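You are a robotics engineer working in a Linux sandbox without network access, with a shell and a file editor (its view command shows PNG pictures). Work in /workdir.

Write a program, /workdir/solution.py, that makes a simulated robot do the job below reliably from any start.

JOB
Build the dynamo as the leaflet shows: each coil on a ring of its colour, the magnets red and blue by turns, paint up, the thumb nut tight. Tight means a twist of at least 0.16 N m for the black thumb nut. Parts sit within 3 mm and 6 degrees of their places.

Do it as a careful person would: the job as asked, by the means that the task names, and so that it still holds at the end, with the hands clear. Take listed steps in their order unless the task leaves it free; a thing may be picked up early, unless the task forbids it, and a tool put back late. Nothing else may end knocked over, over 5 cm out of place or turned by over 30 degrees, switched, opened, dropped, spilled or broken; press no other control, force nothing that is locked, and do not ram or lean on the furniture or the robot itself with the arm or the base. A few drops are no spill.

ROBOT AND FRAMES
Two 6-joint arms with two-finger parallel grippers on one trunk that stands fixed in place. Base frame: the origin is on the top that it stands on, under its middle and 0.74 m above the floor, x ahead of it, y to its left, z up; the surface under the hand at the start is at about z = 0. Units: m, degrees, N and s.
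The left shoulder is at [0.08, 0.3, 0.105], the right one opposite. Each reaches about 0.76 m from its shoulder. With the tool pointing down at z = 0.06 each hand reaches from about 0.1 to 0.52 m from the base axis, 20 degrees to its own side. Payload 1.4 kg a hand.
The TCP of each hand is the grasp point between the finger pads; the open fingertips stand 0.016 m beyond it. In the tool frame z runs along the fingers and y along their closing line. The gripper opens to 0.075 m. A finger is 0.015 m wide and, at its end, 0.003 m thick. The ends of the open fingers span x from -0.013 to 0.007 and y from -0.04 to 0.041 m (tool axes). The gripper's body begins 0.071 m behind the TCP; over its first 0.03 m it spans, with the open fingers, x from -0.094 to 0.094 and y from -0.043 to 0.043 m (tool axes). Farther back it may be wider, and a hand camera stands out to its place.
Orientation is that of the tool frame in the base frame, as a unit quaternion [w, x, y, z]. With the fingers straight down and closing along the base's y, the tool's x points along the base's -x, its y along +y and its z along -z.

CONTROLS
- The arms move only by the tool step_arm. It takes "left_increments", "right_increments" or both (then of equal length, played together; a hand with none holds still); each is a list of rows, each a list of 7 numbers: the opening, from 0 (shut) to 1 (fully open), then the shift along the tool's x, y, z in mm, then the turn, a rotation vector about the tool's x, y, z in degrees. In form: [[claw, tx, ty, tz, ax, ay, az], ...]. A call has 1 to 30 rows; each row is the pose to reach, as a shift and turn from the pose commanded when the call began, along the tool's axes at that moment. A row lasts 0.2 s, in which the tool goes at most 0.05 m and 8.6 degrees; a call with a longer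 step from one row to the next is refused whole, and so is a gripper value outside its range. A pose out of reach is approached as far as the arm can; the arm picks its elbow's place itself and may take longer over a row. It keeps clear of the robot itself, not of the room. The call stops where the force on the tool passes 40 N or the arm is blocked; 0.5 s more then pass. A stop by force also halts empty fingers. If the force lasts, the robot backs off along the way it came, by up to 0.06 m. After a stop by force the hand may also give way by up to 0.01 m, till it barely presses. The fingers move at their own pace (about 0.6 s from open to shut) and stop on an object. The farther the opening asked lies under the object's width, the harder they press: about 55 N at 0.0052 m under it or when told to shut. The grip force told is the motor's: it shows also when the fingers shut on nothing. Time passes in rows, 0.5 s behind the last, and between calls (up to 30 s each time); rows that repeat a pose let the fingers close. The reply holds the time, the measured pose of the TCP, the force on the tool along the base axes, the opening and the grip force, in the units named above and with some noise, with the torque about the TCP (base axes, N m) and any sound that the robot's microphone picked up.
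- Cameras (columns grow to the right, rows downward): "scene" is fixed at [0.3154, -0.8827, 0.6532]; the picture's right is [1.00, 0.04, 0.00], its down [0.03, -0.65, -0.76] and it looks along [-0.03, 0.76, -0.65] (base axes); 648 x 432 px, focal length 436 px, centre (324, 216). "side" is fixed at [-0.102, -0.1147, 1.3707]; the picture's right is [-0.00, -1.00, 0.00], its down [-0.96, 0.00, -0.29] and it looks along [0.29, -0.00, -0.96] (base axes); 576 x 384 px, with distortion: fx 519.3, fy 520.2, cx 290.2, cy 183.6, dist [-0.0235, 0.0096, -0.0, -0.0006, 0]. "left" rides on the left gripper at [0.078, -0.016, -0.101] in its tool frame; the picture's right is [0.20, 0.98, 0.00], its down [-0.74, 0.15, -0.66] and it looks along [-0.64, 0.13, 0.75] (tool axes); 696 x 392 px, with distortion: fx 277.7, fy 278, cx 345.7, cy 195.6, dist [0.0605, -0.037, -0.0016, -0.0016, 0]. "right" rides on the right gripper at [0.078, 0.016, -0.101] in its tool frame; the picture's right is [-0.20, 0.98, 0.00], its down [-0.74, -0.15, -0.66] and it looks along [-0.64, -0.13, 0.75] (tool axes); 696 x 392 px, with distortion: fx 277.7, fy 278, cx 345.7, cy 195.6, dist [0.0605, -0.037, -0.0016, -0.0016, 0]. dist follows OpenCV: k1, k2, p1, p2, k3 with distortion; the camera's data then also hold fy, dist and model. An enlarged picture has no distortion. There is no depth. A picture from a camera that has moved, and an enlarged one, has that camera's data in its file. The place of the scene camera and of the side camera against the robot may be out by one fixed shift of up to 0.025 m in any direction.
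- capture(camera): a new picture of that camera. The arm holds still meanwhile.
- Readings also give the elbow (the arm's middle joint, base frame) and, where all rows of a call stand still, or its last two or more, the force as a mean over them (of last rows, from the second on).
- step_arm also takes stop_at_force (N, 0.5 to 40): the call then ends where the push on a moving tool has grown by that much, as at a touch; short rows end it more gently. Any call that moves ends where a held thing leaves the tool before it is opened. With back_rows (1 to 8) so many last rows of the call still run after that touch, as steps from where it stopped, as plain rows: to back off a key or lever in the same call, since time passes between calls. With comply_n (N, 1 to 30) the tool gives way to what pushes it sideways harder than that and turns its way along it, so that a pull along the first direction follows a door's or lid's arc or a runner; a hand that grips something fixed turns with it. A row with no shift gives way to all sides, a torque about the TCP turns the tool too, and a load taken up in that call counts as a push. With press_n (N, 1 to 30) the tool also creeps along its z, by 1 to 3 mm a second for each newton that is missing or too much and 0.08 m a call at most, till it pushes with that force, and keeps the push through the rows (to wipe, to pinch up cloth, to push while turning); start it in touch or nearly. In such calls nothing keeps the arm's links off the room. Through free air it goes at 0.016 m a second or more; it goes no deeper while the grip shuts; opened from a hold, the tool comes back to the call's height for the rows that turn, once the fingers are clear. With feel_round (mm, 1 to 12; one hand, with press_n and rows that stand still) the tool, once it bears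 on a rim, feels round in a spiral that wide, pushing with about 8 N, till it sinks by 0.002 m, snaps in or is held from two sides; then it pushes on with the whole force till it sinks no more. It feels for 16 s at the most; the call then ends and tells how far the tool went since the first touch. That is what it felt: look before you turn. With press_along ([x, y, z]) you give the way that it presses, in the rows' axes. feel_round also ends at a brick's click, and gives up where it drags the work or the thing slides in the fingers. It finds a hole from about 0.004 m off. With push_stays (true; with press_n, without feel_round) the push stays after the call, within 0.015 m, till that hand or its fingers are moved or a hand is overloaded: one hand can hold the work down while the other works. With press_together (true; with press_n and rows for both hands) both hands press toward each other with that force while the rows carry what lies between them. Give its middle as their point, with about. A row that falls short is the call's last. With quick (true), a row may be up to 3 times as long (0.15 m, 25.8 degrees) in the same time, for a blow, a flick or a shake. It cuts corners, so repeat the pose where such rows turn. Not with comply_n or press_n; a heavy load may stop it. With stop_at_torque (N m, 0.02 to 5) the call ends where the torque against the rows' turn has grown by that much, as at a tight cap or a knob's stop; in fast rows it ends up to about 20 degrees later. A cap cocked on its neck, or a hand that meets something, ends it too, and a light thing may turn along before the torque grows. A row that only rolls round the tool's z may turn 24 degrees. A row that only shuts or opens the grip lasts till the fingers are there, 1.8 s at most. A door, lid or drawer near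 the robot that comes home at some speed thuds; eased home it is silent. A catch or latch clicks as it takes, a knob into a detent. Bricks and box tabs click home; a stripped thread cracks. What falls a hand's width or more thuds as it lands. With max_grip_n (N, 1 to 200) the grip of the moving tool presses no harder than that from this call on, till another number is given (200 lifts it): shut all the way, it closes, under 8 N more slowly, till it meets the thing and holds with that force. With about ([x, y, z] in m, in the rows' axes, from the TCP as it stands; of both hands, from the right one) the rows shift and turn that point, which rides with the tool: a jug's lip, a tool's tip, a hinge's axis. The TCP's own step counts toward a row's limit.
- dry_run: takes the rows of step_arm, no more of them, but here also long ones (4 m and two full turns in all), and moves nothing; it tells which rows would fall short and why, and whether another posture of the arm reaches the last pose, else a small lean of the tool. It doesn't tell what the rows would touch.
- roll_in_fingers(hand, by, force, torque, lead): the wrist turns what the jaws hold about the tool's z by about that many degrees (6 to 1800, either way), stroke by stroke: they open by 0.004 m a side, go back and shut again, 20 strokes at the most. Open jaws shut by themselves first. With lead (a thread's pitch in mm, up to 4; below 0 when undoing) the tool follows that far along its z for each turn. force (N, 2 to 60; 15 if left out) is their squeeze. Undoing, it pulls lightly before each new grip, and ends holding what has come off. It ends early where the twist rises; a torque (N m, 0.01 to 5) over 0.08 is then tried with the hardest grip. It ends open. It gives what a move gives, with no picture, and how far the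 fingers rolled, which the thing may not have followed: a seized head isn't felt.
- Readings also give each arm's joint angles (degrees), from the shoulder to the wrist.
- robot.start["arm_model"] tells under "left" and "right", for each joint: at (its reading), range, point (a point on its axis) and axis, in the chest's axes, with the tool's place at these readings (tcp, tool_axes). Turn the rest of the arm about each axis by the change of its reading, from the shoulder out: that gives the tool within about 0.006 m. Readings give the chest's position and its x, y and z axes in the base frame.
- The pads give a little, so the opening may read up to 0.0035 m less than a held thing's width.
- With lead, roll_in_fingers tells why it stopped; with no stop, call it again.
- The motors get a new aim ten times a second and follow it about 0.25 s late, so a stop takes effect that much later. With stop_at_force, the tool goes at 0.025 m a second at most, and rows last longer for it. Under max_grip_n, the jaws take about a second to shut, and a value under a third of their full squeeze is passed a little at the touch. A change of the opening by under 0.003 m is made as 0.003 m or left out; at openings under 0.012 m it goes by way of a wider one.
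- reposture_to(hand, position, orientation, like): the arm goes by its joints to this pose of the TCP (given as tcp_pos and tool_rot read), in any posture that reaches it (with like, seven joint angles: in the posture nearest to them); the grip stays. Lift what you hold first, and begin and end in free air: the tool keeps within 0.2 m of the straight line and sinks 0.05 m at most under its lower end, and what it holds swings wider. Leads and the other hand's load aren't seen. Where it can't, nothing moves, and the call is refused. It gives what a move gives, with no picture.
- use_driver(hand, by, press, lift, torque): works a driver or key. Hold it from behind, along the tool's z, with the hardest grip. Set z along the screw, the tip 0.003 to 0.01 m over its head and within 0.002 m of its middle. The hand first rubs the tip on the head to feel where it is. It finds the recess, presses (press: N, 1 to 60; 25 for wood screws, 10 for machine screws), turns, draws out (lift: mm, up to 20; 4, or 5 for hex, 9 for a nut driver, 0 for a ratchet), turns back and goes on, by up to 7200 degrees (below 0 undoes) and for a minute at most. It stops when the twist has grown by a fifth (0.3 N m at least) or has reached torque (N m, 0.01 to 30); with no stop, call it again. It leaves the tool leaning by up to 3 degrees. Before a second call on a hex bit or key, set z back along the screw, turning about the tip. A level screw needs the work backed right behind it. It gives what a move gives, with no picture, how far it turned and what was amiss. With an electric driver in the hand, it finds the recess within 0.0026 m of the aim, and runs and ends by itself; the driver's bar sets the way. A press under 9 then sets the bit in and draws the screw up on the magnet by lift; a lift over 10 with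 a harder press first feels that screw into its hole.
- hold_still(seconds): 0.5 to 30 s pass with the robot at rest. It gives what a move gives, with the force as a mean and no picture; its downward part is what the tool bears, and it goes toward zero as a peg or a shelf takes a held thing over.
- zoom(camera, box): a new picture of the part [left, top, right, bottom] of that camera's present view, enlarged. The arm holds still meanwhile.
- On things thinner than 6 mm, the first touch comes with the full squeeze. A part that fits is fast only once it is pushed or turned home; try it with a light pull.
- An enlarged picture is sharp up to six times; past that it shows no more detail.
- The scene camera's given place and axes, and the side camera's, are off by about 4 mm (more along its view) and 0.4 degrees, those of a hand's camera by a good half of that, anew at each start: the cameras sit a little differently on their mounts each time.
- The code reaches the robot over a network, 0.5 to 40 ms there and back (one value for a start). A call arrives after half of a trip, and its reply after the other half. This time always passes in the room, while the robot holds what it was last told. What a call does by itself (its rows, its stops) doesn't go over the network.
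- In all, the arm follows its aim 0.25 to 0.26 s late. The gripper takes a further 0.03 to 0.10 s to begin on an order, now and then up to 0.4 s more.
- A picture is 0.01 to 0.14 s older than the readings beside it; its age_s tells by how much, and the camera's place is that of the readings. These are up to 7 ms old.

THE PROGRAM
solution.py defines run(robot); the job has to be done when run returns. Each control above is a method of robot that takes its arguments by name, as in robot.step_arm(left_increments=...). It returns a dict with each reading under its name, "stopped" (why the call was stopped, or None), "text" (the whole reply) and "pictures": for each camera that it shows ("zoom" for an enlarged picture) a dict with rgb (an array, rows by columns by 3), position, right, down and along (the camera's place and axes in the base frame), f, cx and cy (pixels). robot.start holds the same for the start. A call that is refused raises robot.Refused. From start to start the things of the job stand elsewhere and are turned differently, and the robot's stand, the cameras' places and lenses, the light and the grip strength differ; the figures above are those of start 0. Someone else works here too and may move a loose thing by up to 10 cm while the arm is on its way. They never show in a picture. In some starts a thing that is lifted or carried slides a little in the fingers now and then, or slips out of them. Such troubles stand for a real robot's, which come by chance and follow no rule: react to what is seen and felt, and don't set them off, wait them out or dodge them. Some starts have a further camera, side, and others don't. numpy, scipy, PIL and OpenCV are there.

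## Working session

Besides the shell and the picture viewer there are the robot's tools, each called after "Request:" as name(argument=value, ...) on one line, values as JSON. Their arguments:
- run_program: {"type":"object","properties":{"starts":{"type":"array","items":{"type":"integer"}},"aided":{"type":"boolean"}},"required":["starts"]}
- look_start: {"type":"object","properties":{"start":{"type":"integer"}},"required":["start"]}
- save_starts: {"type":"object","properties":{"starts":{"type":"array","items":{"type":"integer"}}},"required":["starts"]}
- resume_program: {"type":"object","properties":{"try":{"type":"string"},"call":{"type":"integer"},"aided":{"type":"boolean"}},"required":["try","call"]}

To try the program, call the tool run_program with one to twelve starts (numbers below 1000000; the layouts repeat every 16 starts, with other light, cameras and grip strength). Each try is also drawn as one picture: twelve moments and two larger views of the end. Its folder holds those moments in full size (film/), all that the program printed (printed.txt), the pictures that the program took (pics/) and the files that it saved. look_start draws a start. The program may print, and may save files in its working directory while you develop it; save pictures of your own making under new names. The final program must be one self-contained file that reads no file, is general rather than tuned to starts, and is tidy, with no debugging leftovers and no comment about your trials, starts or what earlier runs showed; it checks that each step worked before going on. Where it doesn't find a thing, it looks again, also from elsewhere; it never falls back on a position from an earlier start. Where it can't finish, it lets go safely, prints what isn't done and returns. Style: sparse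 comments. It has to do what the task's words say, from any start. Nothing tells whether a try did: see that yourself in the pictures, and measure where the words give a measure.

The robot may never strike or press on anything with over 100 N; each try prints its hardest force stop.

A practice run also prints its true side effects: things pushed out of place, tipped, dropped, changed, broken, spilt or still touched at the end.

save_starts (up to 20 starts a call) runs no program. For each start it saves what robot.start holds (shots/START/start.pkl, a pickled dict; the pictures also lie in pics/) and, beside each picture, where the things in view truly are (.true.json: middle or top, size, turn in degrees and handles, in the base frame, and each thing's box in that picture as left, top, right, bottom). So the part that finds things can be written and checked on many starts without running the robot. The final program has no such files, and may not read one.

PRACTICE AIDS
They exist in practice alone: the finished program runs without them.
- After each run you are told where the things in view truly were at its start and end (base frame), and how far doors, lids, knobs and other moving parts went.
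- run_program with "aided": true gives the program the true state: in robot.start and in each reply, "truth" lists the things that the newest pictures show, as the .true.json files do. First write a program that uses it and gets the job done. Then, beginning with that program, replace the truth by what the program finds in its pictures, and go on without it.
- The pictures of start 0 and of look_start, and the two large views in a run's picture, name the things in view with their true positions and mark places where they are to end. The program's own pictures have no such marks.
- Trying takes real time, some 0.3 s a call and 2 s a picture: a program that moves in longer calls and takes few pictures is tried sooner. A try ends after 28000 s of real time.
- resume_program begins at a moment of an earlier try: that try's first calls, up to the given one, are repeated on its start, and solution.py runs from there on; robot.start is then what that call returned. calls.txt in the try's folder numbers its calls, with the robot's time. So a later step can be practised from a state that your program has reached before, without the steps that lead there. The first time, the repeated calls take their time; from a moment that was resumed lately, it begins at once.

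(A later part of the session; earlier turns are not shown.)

```bash
cd /workdir && cat p4_bench.py p5_move.py
```

```text
STOCK = {'yellow': 2, 'green': 2, 'white': 2, 'sleeve': 1, 'bearing': 2, 'rotor': 1, 'red': 2, 'blue': 2, 'nut': 1}
COILS, MAGNETS = ('yellow', 'green', 'white'), ('red', 'blue')
SEED_TONES = {'sleeve': 'brass', 'bearing': 'dark', 'nut': 'dark', 'rotor': 'orange'}
MAP_X, MAP_Y = np.arange(340.0, 800, 8), np.arange(-720.0, 720, 8)
LEAFLET_SLOPE = 1.4
ROBOT_ZONE = 205.0


class Part:
    """A thing on the table, or one that rides `on` a hand or on another part."""

    def __init__(self, kind, pose, doubt=0.0):
        self.kind, self.shape, self.doubt = kind, SHAPES[kind], doubt
        self.local, self.on = pose, None

    @property
    def pose(self):
        return self.local if self.on is None else self.on.pose @ self.local

    @property
    def place(self):
        return self.pose[:3, 3]

    def put(self, pose, on=None):
        self.local, self.on = pose if on is None else inverse(on.pose) @ pose, on

    def solids(self, seen_from=np.eye(4)):
        """The part as upright cylinders, in the frame `seen_from`."""
        pose = inverse(seen_from) @ self.pose
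        result = []
        for x, y, radius, foot, top in [(0, 0, self.shape.radius, 0, self.shape.height), *self.shape.solids]:
            x, y, z = apply(pose, (x, y, 0))
            result.append(Solid(x, y, radius, z + foot, z + top))
        return result

    def outline(self, margin=0.0):
        angles = np.arange(0, 360, 15)
        rings = [polar(self.shape.radius + margin, angles, z) for z in (0, self.shape.height)]
        return apply(self.pose, np.vstack(rings))


def level(pose, z=None):
    """The same place and heading, but upright."""
    place = pose[:3, 3] if z is None else (*pose[:2, 3], z)
    return frame(place, about_z(bearing_of(pose[:3, 0])))


def patches(view, tone, z, smallest, largest):
    """The middles of the patches of a tone whose radius on the level z lies between the limits."""
    mask = (view.mask(tone) & (view.blind == 0)).astype(np.uint8)
    middles = []
    for contour in cv2.findContours(mask, cv2.RETR_LIST, cv2.CHAIN_APPROX_NONE)[0]:
        if len(contour) > 12 and cv2.contourArea(contour, True) < 0:
            hull = view.on_level(cv2.convexHull(contour)[:, 0], z)
            (x, y), radius = cv2.minEnclosingCircle(hull[:, :2].astype(np.float32))
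            if smallest < radius < largest and apart((x, y), view.eye) < 2.0 * (view.eye[2] - z):
                middles.append(np.array([x, y, z]))
    return middles


def spot_stator(view):
    """Finds the stator from pairs of opposite rings, even with a camera that is degrees out."""
    shape = SHAPES['stator']
    rings = [ring for colour in COILS for ring in patches(view, colour, PLATE_TOP, 13, 30)]
    guesses = []
    for a, b in combinations(rings, 2):
        scale = apart(a, b) / 108
        if 0.8 < scale < 1.25:
            middle = view.eye + ((a + b) / 2 - view.eye) / scale - PLATE_TOP * UP
            guesses.append(best_shift(view, shape.probes[:2], frame(middle, about_z(bearing_of(a - b))), 3, 1.5))
    guesses = sorted(guesses, key=lambda guess: -guess[1])[:3]
    fits = [fit([view], shape, pose, (6, 4, 2.5, 1.5, 0.6, 0.5), (10, 5)) for pose, score in guesses if score > 0.2]
    fits = [found for found in fits if found.quality > 0.75 and found.count > 80]
    return max(fits, key=lambda found: found.quality) if fits else None


def spot_parts(view, kind):
    """All parts of a kind that the view shows standing on the table."""
    shape = SHAPES[kind]
    top = shape.height
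    found = []
    for middle in patches(view, SEED_TONES.get(kind, kind), top, 0.55 * shape.radius, 1.3 * shape.radius + 12):
        pose, score = best_shift(view, shape.probes, frame(middle - top * UP), 13.5, 1.5)
        if score < 0.3:
            continue
        fitted = find(view, kind, pose, 4, (4, 2) if kind == 'rotor' else (3, 0.5))
        if fitted.quality > 0.55 and fitted.count > 12:
            place = view.on_level(view.project(fitted.pose[:3, 3] + top * UP), top) - top * UP
            doubt = 1 / (view.scale_at(place) * score * fitted.quality)
            found.append(Part(kind, frame(place, level(fitted.pose)[:3, :3]), doubt))
    return found


def looks_like(view, kind, pose):
    """Whether a coil or a magnet at this pose shows its colour on top."""
    return kind not in COILS + MAGNETS or likeness(view, SHAPES[kind].probes[:1], pose, np.zeros((1, 3)))[0] > 0.3


def on_wood(view, part):
    """Whether bare table shows round the part, as it does not round a printed one."""
    ring = polar(part.shape.radius + 9, np.arange(0, 360, 10)) + part.place
    rows, cols, shown = view.lookup(view.project(ring[~hidden(ring, view.eye, part.solids(), 2)]))
    return shown.sum() > 5 and view.mask('wood')[rows, cols][shown].mean() > 0.5


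class Calibration:
    """A Kalman filter over the joint offsets of both arms and the stator's x, y and heading."""

    def __init__(self, arms):
        self.arms = arms
        self.stator = None
        self.spread = np.diag(np.append(np.radians([1.5, 1.5, 1.5, 3, 3, 3] * 2), [500, 500, 2]) ** 2)

    def stator_pose(self):
        return frame((*self.stator[:2], 0), about_z(np.degrees(self.stator[2])))

    def release_stator(self, mm, degrees):
        self.spread[12:, 12:] += np.diag([mm, mm, np.radians(degrees)]) ** 2

    def update(self, arm, view, pose, noise):
        """Takes in a sighting of the stator's foot, or of what says as much; gives its new pose.

        `noise` is for x, y, z, the two tilts and the heading; infinite where the sighting tells nothing.
        """
        own = slice(6 * self.arms.index(arm), 6 * self.arms.index(arm) + 6)
        self.spread[own, own] += np.eye(6) * np.radians(0.06) ** 2
        if self.stator is None:
            self.stator = np.array([*pose[:2, 3], np.radians(wrap(bearing_of(pose[:3, 0]), 60))])
        used = np.isfinite(noise)
        before = state = np.concatenate([each.offsets for each in self.arms] + [self.stator])
        for _ in range(3):
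            points, axes, _ = arm.posture(view.pose @ inverse(arm.mount))
            tilt = turn_of(between(UP, pose[:3, 2]))
            heading = wrap(bearing_of(pose[:3, 0]) - np.degrees(self.stator[2]), 60)
            miss = np.array([*(pose[:2, 3] - self.stator[:2]), pose[2, 3], *tilt[:2], np.radians(heading)])[used]
            slope = np.zeros((6, 15))
            slope[:, own] = np.hstack([np.cross(axes, pose[:3, 3] - points), axes]).T
            slope[[0, 1, 5], [12, 13, 14]] = -1
            slope = slope[used]
            gain = self.spread @ slope.T @ np.linalg.inv(slope @ self.spread @ slope.T + np.diag(np.array(noise)[used]) ** 2)
            state = before - gain @ (miss - slope @ (state - before))
            self.arms[0].offsets, self.arms[1].offsets, self.stator = state[:6], state[6:12], state[12:]
            pose = arm.aim(view) @ pose
        self.spread -= gain @ slope @ self.spread
        return pose


class Bench:
    """What is known to stand on the table, and how much room it leaves."""

    def __init__(self, arms):
        self.arms = arms
        self.parts = []
        self.stator = None
        self.last_seen = {}
        self.front = np.full(len(MAP_Y), 2000.0)

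    def loose(self, *kinds):
        return [part for part in self.parts if part.on is None and part.kind in (kinds or STOCK)]

    def add(self, kind, pose, on):
        self.parts.append(Part(kind, pose))
        self.parts[-1].put(pose, on)
        return self.parts[-1]

    def lose(self, part):
        self.last_seen[part.kind] = part.place
        self.parts.remove(part)

    def missing(self):
        return [kind for kind, count in STOCK.items() if sum(part.kind == kind for part in self.parts) < count]

    def take_in(self, views):
        """Adds the loose parts that the views show, and moves those that are seen elsewhere."""
        seen = []
        for view in views:
            seen += [part for kind in STOCK for part in spot_parts(view, kind)
                     if part.doubt < 2.6 and on_wood(view, part) and self.in_work_area(part.place)]
        kept = []
        for part in sorted(seen, key=lambda part: part.doubt):
            if all(apart(part.place, other.place) > part.shape.radius + other.shape.radius for other in kept):
                kept.append(part)
        for kind, count in STOCK.items():
            fresh = [part for part in kept if part.kind == kind]
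            stale = self.loose(kind)
            for old in list(stale):
                same = [part for part in fresh if apart(part.place, old.place) < old.shape.radius + 15]
                if same:
                    old.put(same[0].pose)
                    fresh.remove(same[0])
                    stale.remove(old)
            for old in stale:
                if any(self.bare(view, old.place) for view in views):
                    self.lose(old)
            self.parts += fresh[:count - sum(part.kind == kind for part in self.parts)]

    def in_work_area(self, place):
        return (-30 < place[0] < np.interp(place[1], MAP_Y, self.front) + 5 and -680 < place[1] < 640
                and apart(place, self.stator.place) > 90)

    @staticmethod
    def bare(view, place):
        rows, cols, shown = view.lookup(view.project(polar(9, np.arange(0, 360, 30), 5) + place))
        return shown.all() and view.mask('wood')[rows, cols].all() and view.mask('-brass')[rows, cols].all()

    def map_leaflet(self, views):
        """Finds how far ahead the table is free of big things, for each y."""
        cells = np.stack([*np.meshgrid(MAP_X, MAP_Y), np.zeros((len(MAP_Y), len(MAP_X)))], -1)
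        free, paper = np.zeros((2, *cells.shape[:2]), np.uint8)
        for view in views:
            rows, cols, shown = view.lookup(view.project(cells))
            shown &= np.linalg.norm(cells - view.eye, axis=-1) < 2.2 * view.eye[2]
            free |= cv2.morphologyEx((shown & view.mask('wood')[rows, cols]).astype(np.uint8), cv2.MORPH_OPEN,
                                     np.ones((3, 3)))
            paper |= shown & view.mask('paper')[rows, cols]
        paper[np.linalg.norm(cells - self.stator.place, axis=-1) < 90] = 0
        paper = cv2.morphologyEx(paper & (1 - free), cv2.MORPH_CLOSE, np.ones((3, 3)))
        paper = cv2.morphologyEx(paper, cv2.MORPH_OPEN, np.ones((11, 2)))
        front = np.where(paper.any(1), MAP_X[paper.argmax(1)] - 4, 2000.0)
        self.front = minimum_filter1d(front, 7)

    def posts(self, arm, without=()):
        """The things and the parked arm as upright cylinders: x, y, radius, foot, top."""
        posts = []
        for other in self.arms:
            if other is not arm:
                wrist = apply(other.home, (-43, 0, -100))
                posts += [(*(other.base + (wrist - other.base) * share)[:2], 55, 0, 500) for share in (0, 0.3, 0.6)]
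                posts += [(*apply(other.home, (x, 0, -80))[:2], 65, 0, 500) for x in (-50, 0, 50)]
        for part in self.parts + [self.stator] * (self.stator is not None):
            if part not in without and not isinstance(part.on, Arm):
                posts += part.solids()
        return np.array(posts, float)

    def headroom(self, points, margin, posts, floor=0.0):
        """How far the points could sink before they come within `margin` of something below."""
        near = np.hypot(points[:, :1] - posts[:, 0], points[:, 1:2] - posts[:, 1]) < posts[:, 2] + margin
        behind = points[:, 0] + margin + 6 - np.interp(points[:, 1], MAP_Y, self.front)
        ground = np.maximum((near * posts[:, 4]).max(1), np.clip(behind * LEAFLET_SLOPE, floor, 290))
        return (points[:, 2] - ground).min()

    def beyond_robot(self, place):
        """The place, moved ahead till a hand there is well clear of the mast and the arms' bases."""
        x, y, z = place
        for post_x, post_y, _ in [(0, 0, 0)] + [arm.base for arm in self.arms]:
            x = max(x, post_x + np.sqrt(max(ROBOT_ZONE ** 2 - (y - post_y) ** 2, 0)))
        return np.array([x, y, z])

    def free_spots(self, part, arms):
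        """Places on the table with room for the part, the handiest for these arms first."""
        posts = self.posts(arms[0], [part])
        spots = grid(480, 15) + (480, 0, 0)
        room = (np.hypot(spots[:, :1] - posts[:, 0], spots[:, 1:2] - posts[:, 1]) - posts[:, 2]).min(1)
        room = np.minimum(room, np.interp(spots[:, 1], MAP_Y, self.front) - spots[:, 0] - 40) - part.shape.radius
        strain = sum(np.maximum(abs(np.linalg.norm((spots - arm.base)[:, :2], axis=1) - 320) - 80, 0) for arm in arms)
        costs = strain + 6 * np.maximum(45 - room, 0) + 0.1 * np.linalg.norm(spots - part.place, axis=1)
        costs += np.maximum(190 - spots[:, 0], 0)
        costs[(room < 15) | (spots[:, 0] < 110 + part.shape.radius)] = np.inf
        return spots[np.argsort(costs)[:min(40, np.isfinite(costs).sum())]]

    def solids_round(self, part, pose):
        others = [other for other in self.parts + [self.stator] if other is not part
                  and not isinstance(other.on, Arm) and apart(other.place, pose[:3, 3]) < 200]
        return [solid for other in others for solid in other.solids(pose)]
# How high above a part's foot the fingertips take it, how wide it is there, how the hand may lean
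# when it mounts the part, and the opening with which the fingertips can press on the part's top.
Hold = namedtuple('Hold', 'bite width leans straddle')
HOLDS = {'sleeve': Hold(9, 18, (0, 8, 16), 13), 'bearing': Hold(2.8, 30, (0, 8), 19),
         'rotor': Hold(11, 42, (0, 8, 16), 33), 'nut': Hold(4.5, 32, (0,), 19),
         **dict.fromkeys(COILS, Hold(4, 36, (0, 8, 16), 24)), **dict.fromkeys(MAGNETS, Hold(8.5, 25, (0, 8), 13))}


def raised(pose, mm):
    return frame(UP * mm) @ pose


def grasp_at(arm, foot, hold, roll, lean):
    axes = pointing_down(bearing_of(foot - arm.base) + roll, lean)
    tilt = np.radians(lean)
    return frame(foot + UP * (hold.bite + 5 * np.cos(tilt) + 7 * abs(np.sin(tilt))) - 11 * axes[:, 2], axes)


def carrying(part, tool, goal):
    """The pose of the tool, turned as little as can be from `tool`, that brings the held part to the goal."""
    axes = between(tool[:3, :3] @ part.local[:3, 2], goal[:3, 2]) @ tool[:3, :3]
    return frame(goal[:3, 3] - axes @ part.local[:3, 3], axes)


class Mover:
    """Plans grasps and takes the hands about, one at a time, while the other arm is parked."""

    def __init__(self, robot, bench):
        self.robot, self.bench, self.arms = robot, bench, bench.arms

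    def travel(self, arm, goal):
        for other in self.arms:
            if other is not arm:
                self.park(other)
        arm.parked = False
        self.move(arm, goal)

    def park(self, arm):
        if not arm.parked:
            self.move(arm, arm.home)
            arm.parked = True

    def way_out(self, arm, stance):
        place = self.bench.beyond_robot(arm.pose_at(stance)[:3, 3])
        return np.array([bearing_of(place - arm.base), apart(place, arm.base), *stance[2:]])

    def routes(self, arm, first, last):
        """Chains of stances from the first to the last: the straight one, then detours."""
        def leg(a, b, timing=1.0, bulge=0.0):
            span = abs(b - a)
            shares = np.linspace(0, 1, int(max(span[0] / 2, span[1] / 14, span[3] / 5)) + 2)
            stances = a + (b - a) * shares[:, None]
            stances[:, 3] = a[3] + (b - a)[3] * (shares ** timing if timing > 0 else 1 - (1 - shares) ** -timing)
            stances[:, 1] += bulge * np.sin(np.pi * shares)
            return stances

        if (abs(last - first)[[0, 1, 3]] < (6, 35, 25)).all():
            yield leg(first, last)
            return
        out, back = self.way_out(arm, first), self.way_out(arm, last)
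        for timing, bulge in ((1, 0), (3, 0), (-3, 0), (1, -70), (1, 70)):
            middle = [self.way_out(arm, stance) for stance in leg(out, back, timing, bulge)]
            yield np.vstack([leg(first, out), middle, leg(back, last)])

    def move(self, arm, goal):
        """Goes to a pose, no higher than the things on the way need."""
        goal = arm.within_reach(goal)
        first, last = arm.stance(arm.tool), arm.stance(goal)
        points = np.vstack([hand_points(round(width)) for width in (arm.width, max(arm.opening, arm.width))])
        if arm.load is not None:
            points = np.vstack([points, apply(inverse(arm.tool), arm.load.outline())])
        posts = self.bench.posts(arm)
        floor = 19.0 if apart(goal[:3, 3], arm.tool[:3, 3]) > 40 else 0.0
        options = []
        for stances in self.routes(arm, first, last):
            rooms = np.array([self.bench.headroom(apply(arm.pose_at(stance), points), 10, posts, floor)
                              for stance in stances])
            heights = stances[:, 2] + np.maximum(11 - rooms, 0)
            options.append((heights.max() + 15 * len(options), stances, heights))
            if heights.max() < max(first[2], last[2], 125) + 1:
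                break
        _, stances, heights = min(options, key=lambda option: option[0])
        way = np.append(0, np.cumsum(np.linalg.norm(np.diff(stances[:, [0, 1, 3]] * (6, 1, 1), axis=0), axis=1)))
        stances[:, 2] = (np.minimum(heights, 190) - 0.7 * abs(way[:, None] - way)).max(1)
        arm.follow([arm.within_reach(arm.pose_at(stance)) for stance in stances] + [goal])
        arm.check_hold()
        if arm.stopped or np.linalg.norm(arm.tool[:3, 3] - goal[:3, 3]) > 20:
            raise Trouble(f'the {arm.name} arm did not get through')

    def grasps(self, arm, foot, part, lean, rise, near_roll=0.0):
        """The ways round for the hand to hold the part at `foot`, as cost and pose, the best first."""
        hold = HOLDS[part.kind]
        posts = self.bench.posts(arm, [part])
        points = hand_points(round(hold.width + 12))
        options = []
        for roll in range(-110, 111, 10):
            pose = grasp_at(arm, foot, hold, roll, lean)
            spare = min(arm.spare(pose), arm.spare(raised(pose, rise)))
            if spare > 2.5:
                world = apply(raised(pose, 5), points)
                room = [cost for margin, cost in ((14, 0), (9, 1.5), (5, 4), (2, 10))
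                        if self.bench.headroom(world, margin, posts) > 0]
                if room:
                    cost = room[0] + max(7 - spare, 0) / 2 + abs(roll) / 120 + abs(roll - near_roll) / 120
                    options.append((cost, pose))
        return sorted(options, key=lambda option: option[0])

    def best_grasp(self, arm, foot, part, lean, rise=20.0, near_roll=0.0):
        for cost, pose in self.grasps(arm, foot, part, lean, rise, near_roll):
            if self.clear_of_robot(arm, pose):
                return cost, pose
        return np.inf, None

    def clear_of_robot(self, arm, pose):
        """Asks the robot whether its own body is in the way of a pose near it, with some play."""
        over = arm.stance(raised(pose, 45))
        out = self.way_out(arm, over)
        if abs(out - over).max() < 1e-6:
            return True
        other = next(other for other in self.arms if other is not arm)
        back = frame(pose[:3, 3] - self.bench.beyond_robot(pose[:3, 3]))
        back[:3, 3] *= 4 / np.linalg.norm(back[:3, 3])
        poses = [arm.tool, arm.pose_at((arm.stance(arm.tool) + out) / 2)]
        poses += [arm.pose_at(stance) for stance in np.linspace(out, over, 3)] + [pose, back @ pose]
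        reply = self.robot.dry_run(**{arm.name + '_increments': arm.rows(poses),
                                      other.name + '_increments': other.rows([other.home] * len(poses))})
        return 'fall short' not in reply['text']
```

```bash
cd /workdir && cat p6_look.py dev.py build.py x_late.py lg.sh
```

```text
STATOR_NOISE = (0.5, 0.5, 0.5, 0.003, 0.003, 0.003)
ROTOR_NOISE = (1.0, 1.0, 0.7, 0.012, 0.012, np.inf)
HEIGHT_NOISE = (np.inf, np.inf, 0.8, np.inf, np.inf, np.inf)


class Looker(Mover):
    """Finds things with the hand cameras, and calibrates the arms on what it sees."""

    def __init__(self, robot):
        self.right, self.left = arms = [Arm(robot, 'right'), Arm(robot, 'left')]
        super().__init__(robot, Bench(arms))
        self.calibration = Calibration(arms)
        self.ring_votes = np.zeros((len(PEGS), len(COILS)))

    @property
    def stator(self):
        return self.bench.stator

    def lookouts(self, arm, radius=290, shift=0):
        """Poses from which the arm's camera covers its half of the table. None goes near the left wall."""
        for heading in np.array((-35, -8, 19, 46) if arm is self.right else (-58, -31, -4, 23)) + shift:
            pose = arm.pose_at((heading, radius, 150, 90, 0, 0))
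            if pose[1, 3] < (160 if self.stator is None else max(self.stator.place[1] + 340, 160)):
                yield pose

    def survey(self):
        views = []
        for arm in self.arms:
            for pose in self.lookouts(arm):
                arm.opening = 14.0 if arm.tips_found else FULL_WIDTH
                self.travel(arm, pose)
                arm.find_fingertips()
                view = arm.look()
                views.append((arm, view))
                found = spot_stator(view)
                if found:
                    self.note_stator(arm, view, found.pose)
            arm.wood = np.median([view.wood for each, view in views if each is arm], 0)
            if self.stator is None:
                raise GiveUp('the stator was not found')
            for roll in (45, -45):
                self.look_over(arm, self.stator.place, roll)
                view = arm.look(self.stator.outline(25))
                found = spot_stator(view)
                if found:
                    self.note_stator(arm, view, found.pose)
                    self.read_rings(view)
            views.append((arm, arm.look()))
        for arm, view in views:
            arm.aim(view)
        views = [view for _, view in views]
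        self.bench.map_leaflet(views)
        self.bench.take_in(views)

    def look_over(self, arm, place, roll=0.0):
        """Takes the hand high, to where its camera has a clear view of the place."""
        heading = bearing_of(place - arm.base)
        spot = place - polar(15, heading + roll)
        spot = arm.base + polar(np.clip(apart(spot, arm.base), 230, 350), bearing_of(spot - arm.base))
        spot = self.bench.beyond_robot(spot)
        if apart(spot, place) > 60:
            roll = roll / 3
        arm.opening = FULL_WIDTH if arm.load is None else 0.0
        self.travel(arm, frame((*spot[:2], 135), pointing_down(bearing_of(spot - arm.base) + roll)))

    def nearer_arm(self, place):
        return min(self.arms, key=lambda arm: apart(arm.base, place) + 60 * arm.parked)

    def search(self, kind):
        """Looks for a part whose place is not known: round where it was last, then all over the table."""
        near = self.bench.last_seen.get(kind)
        if near is not None:
            arm = self.nearer_arm(near)
            for roll in (0, 60, -60):
                self.look_over(arm, near, roll)
                self.bench.take_in([arm.look()])
                if kind not in self.bench.missing():
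                    return True
        for radius, shift in ((290, 13), (360, 0), (235, 6)):
            for arm in sorted(self.arms, key=lambda arm: arm.parked):
                for pose in self.lookouts(arm, radius, shift):
                    arm.opening = 14.0
                    self.travel(arm, pose)
                    self.bench.take_in([arm.look()])
                    if kind not in self.bench.missing():
                        return True
        return False

    def note_stator(self, arm, view, pose):
        pose = self.calibration.update(arm, view, pose, STATOR_NOISE)
        if self.stator is None:
            self.bench.stator = Part('stator', np.eye(4))
        self.stator.put(self.calibration.stator_pose())
        slip = wrap(bearing_of(self.stator.pose[:3, 0]) - bearing_of(pose[:3, 0]))
        return pose @ frame(axes=about_z(60 * round(slip / 60)))

    def read_rings(self, view):
        self.ring_votes += [[likeness(view, [[Probe(colour, 18.4, PLATE_TOP, ALL, x, y)]], self.stator.pose,
                                      np.zeros((1, 3)))[0] for colour in COILS] for x, y, _ in PEGS]

    def sight(self, arm, wheel, span=7.0):
        """Where the stator or the mounted rotor is, as this hand sees it now. Checks the held part too."""
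        held = arm.load
        view = arm.look(np.vstack([wheel.outline(span)] + ([] if held is None else [held.outline()])))
        if held is not None:
            arm.mask_hand(view, 0.0)
            found = fit([view], held.shape, held.pose, (1, 0.6, 0.5), (1, 1))
            if found.quality < 0.7 or np.linalg.norm((found.pose - held.pose)[:2, 3]) > 0.7:
                self.look_in_hand(arm)
            arm.mask_hand(view)
            view.cover(held.outline(1))
        solids = self.bench.solids_round(wheel, wheel.pose)
        found = fit([view], wheel.shape, wheel.pose, (4, 2.5, 1.5, 0.6, 0.5), (3, 1.5), solids)
        if found.quality < 0.85:
            found = max(found, find(view, wheel.kind, wheel.pose, span, (3, 1.5), solids), key=lambda fit: fit.quality)
        if found.quality < 0.75 or found.count < 50:
            raise Trouble(f'the {wheel.kind} is not where it was')
        if np.linalg.norm((found.pose - wheel.pose)[:2, 3]) > 8:
            self.calibration.release_stator(50, 20)
        if wheel is self.stator:
            return self.note_stator(arm, view, found.pose)
        drop = frame(-wheel.local[2, 3] * UP)
        pose = self.calibration.update(arm, view, found.pose @ drop, ROTOR_NOISE) @ inverse(drop)
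        self.stator.put(self.calibration.stator_pose())
        wheel.put(frame(wheel.place, level(pose)[:3, :3]), wheel.on)
        return pose

    def close_look(self, arm, part):
        """Finds exactly where a loose part stands."""
        view = arm.look(part.outline(14))
        found = find(view, part.kind, part.pose, 16, (4, 1.0), self.bench.solids_round(part, part.pose))
        if found.quality < 0.72 or not looks_like(view, part.kind, found.pose):
            self.bench.lose(part)
            raise Trouble(f'the {part.kind} is not where it was')
        part.put(level(self.calibration.update(arm, view, found.pose, HEIGHT_NOISE)))

    def look_in_hand(self, arm):
        part = arm.load
        view = arm.look(part.outline(8))
        arm.mask_hand(view, 0.0)
        found = Fit(part.pose, 0.0, 0)
        for tilt in (0, 12, -12, 24, -24):
            guess = arm.tool @ frame(axes=turn([0, np.radians(tilt), 0])) @ part.local
            found = max(found, find(view, part.kind, guess, 8, (2, 3)), key=lambda fit: fit.quality)
            if found.quality > 0.8:
                break
        if found.quality < 0.65:
            raise Trouble(f'the {part.kind} has shifted in the fingers')
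        part.put(found.pose, arm)

    def see_in_seat(self, arm, kind, seat):
        """The pose of a part of this kind relative to the seat, or None if there is none near it."""
        target = self.sight(arm, seat.on) @ frame(seat.place)
        sample = Part(kind, target)
        view = arm.look(sample.outline(8))
        solids = self.bench.solids_round(sample, target)
        found = Fit(target, 0.0, 0)
        for height in (0, 6):
            guess = find(view, kind, raised(target, height), 4, (4, 5), solids)
            found = max(found, guess, key=lambda fit: fit.quality)
            if found.quality > 0.85:
                break
        if found.quality > 0.65 and looks_like(view, kind, found.pose):
            return inverse(target) @ found.pose
        return None
# ---- development logger (not part of the final program)
import pickle as _pk, time as _tm, traceback as _tb
_LOG, _REC, _N = [], [], [0]
np.set_printoptions(precision=2, suppress=True, linewidth=200)
def say(*a):
    _LOG.append(f'[{_N[0]}] ' + ' '.join(str(np.round(x, 2)) if isinstance(x, (float, np.floating, np.ndarray)) else str(x) for x in a))
class _Rec:
    def __init__(s, robot):
        s._r = robot; s.start = robot.start; s.Refused = robot.Refused
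    def __getattr__(s, name):
        f = getattr(s._r, name)
        def call(**kw):
            t = _tm.time()
            try: r = f(**kw)
            except s._r.Refused as e:
                say('REFUSED', name, e); _REC.append((name, kw, str(e))); raise
            _N[0] += 1
            _REC.append((name, kw, {k: ({c: {**p, 'rgb': cv2.imencode('.webp', np.asarray(p['rgb']), [cv2.IMWRITE_WEBP_QUALITY, 101])[1]} for c, p in v.items()} if k == 'pictures' else v) for k, v in r.items()}))
            if name not in ('capture', 'zoom', 'dry_run'):
                h = kw.get('hand') or ('left' if 'left_increments' in kw else 'right'); rows = kw.get(h + '_increments') or [[0] * 7]
                say('   ', name[:4], h[0], len(rows), np.array(rows[-1]), {k: (np.round(v, 2).tolist()) for k, v in kw.items() if 'incre' not in k and k != 'hand'} or '', '->', np.array(r[h + '_tcp_pos']) * 1000, 'F', np.array(r[h + '_ft_force']), 'w', r[h + '_grip_width'] * 1000, 't', r['clock'], r['stopped'] or '',
                    ' | '.join(l for l in r['text'].split('\n') if l != r['stopped'] and not l.startswith(("left_", "right_", "chest", "clock", "left joints", "right joints"))))
            return r
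        return call
_run = run
def run(robot):
    try: _run(robot if getattr(robot, 'replay', 0) is True else _Rec(robot))
    except Exception as e: print("CRASH", repr(e)); say(_tb.format_exc())
    finally:
        if getattr(robot, 'replay', 0) is not True:
            open('log.txt', 'w').write('\n'.join(_LOG) + '\n'); _pk.dump((robot.start, _REC), open('rec.pkl', 'wb'))
def _d(p): return f'{np.round(p[:3,3],2)} tilt {np.round(np.degrees(turn_of(between(UP,p[:3,2])))[:2],2)} yaw {bearing_of(p[:3,0]):.1f}'
def _n(x):
    if isinstance(x, Arm): return x.name
    if isinstance(x, Part): return f'{x.kind}@{np.round(x.place, 1)}'
    if isinstance(x, Seat): return f'seat({x.on.kind},{np.round(x.place)})'
    if isinstance(x, np.ndarray) and x.shape == (4, 4): return _d(x)
    if isinstance(x, Fit): return f'fit({_d(x.pose)} q {x.quality:.2f} n {x.count})'
    if isinstance(x, (tuple, list)): return '(' + ', '.join(_n(y) for y in x[:6]) + ')'
    if isinstance(x, (float, np.floating)): return f'{x:.2f}'
    if isinstance(x, View): return 'view'
    return str(x)
_FITS = []
def _best(n0): return [_n(max(_FITS[n0:], key=lambda x: (x[0], x[3].quality))[3])] if len(_FITS) > n0 else []
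def _watch(cls, name, before=False, extra=None):
    f = getattr(cls, name, None)
    if f is None: return
    def g(self, *a, **k):
        if before: say('>>', name, *map(_n, a))
        n0 = len(_FITS)
        try: r = f(self, *a, **k)
        except (Trouble, GiveUp) as e:
            if not hasattr(e, 'said'): say('!!', name, type(e).__name__, e, *(_best(n0) if not before else ()))
            e.said = 1; raise
        if not before or r is not None or extra: say('<<', name, *([] if before else map(_n, a)), *(('=', _n(r)) if r is not None else ()), *(_best(n0) if not before else ()), *(extra(self, *a) if extra else ()))
        return r
    setattr(cls, name, g)
_fit = fit
def fit(views, shape, pose, reaches, slack=(8.0, 5.0), solids=()):
    r = _fit(views, shape, pose, reaches, slack, solids)
    _FITS.append((_N[0], views[0] if _KEEP else None, shape, r, pose, solids, views[0].blind.copy() if _KEEP else None)); return r
_KEEP = False
for _x in 'mount pick hand_over push_in tighten recover rescue search set_down inspect tamp hunt right_up'.split(): _watch(Job, _x, True)
_watch(Job, 'survey', True, lambda s: ['\n  '.join(_n(p) + f' {p.doubt:.1f}' for p in s.bench.parts), 'missing', s.bench.missing(), s.bench.front[::8], [np.degrees(a.offsets) for a in s.arms], s.stator.place, [a.tips_found for a in s.arms]])
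_sight = Job.sight
def _sight2(s, a, w, *r):
    n0 = len(_FITS)
    try: p = _sight(s, a, w, *r)
    except Trouble as e: say('!! sight', e, *_best(n0)); e.said = 1; raise
    f = max([x[3] for x in _FITS[n0:] if x[2] is w.shape], key=lambda f: f.quality)
    say('<< sight', w.kind, _d(p), f'q {f.quality:.2f} n {f.count} moved', np.linalg.norm((f.pose - p)[:3, 3]), *(['held', _d(inverse(p) @ a.load.pose)[:-9]] if a.load else [])); return p
Job.sight = _sight2
_watch(Job, 'close_look'); _watch(Job, 'see_in_seat'); _watch(Job, 'plan')
_watch(Job, 'look_in_hand', False, lambda s, a, *r: ['local', a.load.local[:3, 3], np.degrees(a.load.local[:2, 2])] if a.load else [])
import sys,glob
parts=[open(f).read().strip('\n') for f in sorted(glob.glob('p[0-9]_*.py'))]
base='\n\n\n'.join(parts)+'\n'
open('V.py','w').write(base)
open('solution.py','w').write(base+''.join('\n\n'+open(f).read() for f in sys.argv[1:]))
def _build(self):
    self.survey()
    def mount(kind, seat, short=0.0):
        for k in range(3):
            try: return self.mount(kind, seat, short)
            except Trouble as e:
                arm = [a for a in self.arms if not a.parked][0]
                if arm.load is not None:
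                    p = arm.load; arm.look(); self.bench.parts.remove(p); arm.load = None
                arm.grip(75); arm.follow([arm.within_reach(raised(arm.tool, 135 - arm.tool[2, 3]))])
                self.bench.take_in([arm.look()])
    mount('sleeve', Seat(self.stator, UP * PLATE_TOP, SHAFT_TOP, 0.6))
    mount('bearing', Seat(self.stator, UP * ROTOR_FOOT, SHAFT_TOP, 0.6))
    rotor = mount('rotor', Seat(self.stator, UP * ROTOR_FOOT, SHAFT_TOP, 0.6))
    arm = [a for a in self.arms if not a.parked][0]
    self.look_over(arm, self.stator.place, 0); arm.look(self.stator.outline(20))
    self.sight(arm, rotor)
    mount('bearing', Seat(rotor, UP * 19, SHAFT_TOP - ROTOR_FOOT, 0.5), 4.0)
    for pocket, kind in zip(POCKETS, ('red', 'blue') * 2):
        mount(kind, Seat(rotor, pocket + UP * 4, 10, 0.45))
    mount('nut', Seat(rotor, UP * 33, SHAFT_TOP - ROTOR_FOOT, 0.5))
Job.build = _build
#!/bin/bash
# lg.sh run from to [pattern]
awk -F'[][]' -v a=${2:-0} -v b=${3:-99999} '/^\[/{n=$2} n>=a && n<=b' runs/$1/log.txt | sed 's/right joints allow.*//; s/left joints allow.*//; s/  */ /g; s/\[ /[/g' | grep -E "${4:-.}" | grep -vE '^ *(File|~|\^)' | cut -c1-${W:-210}
```

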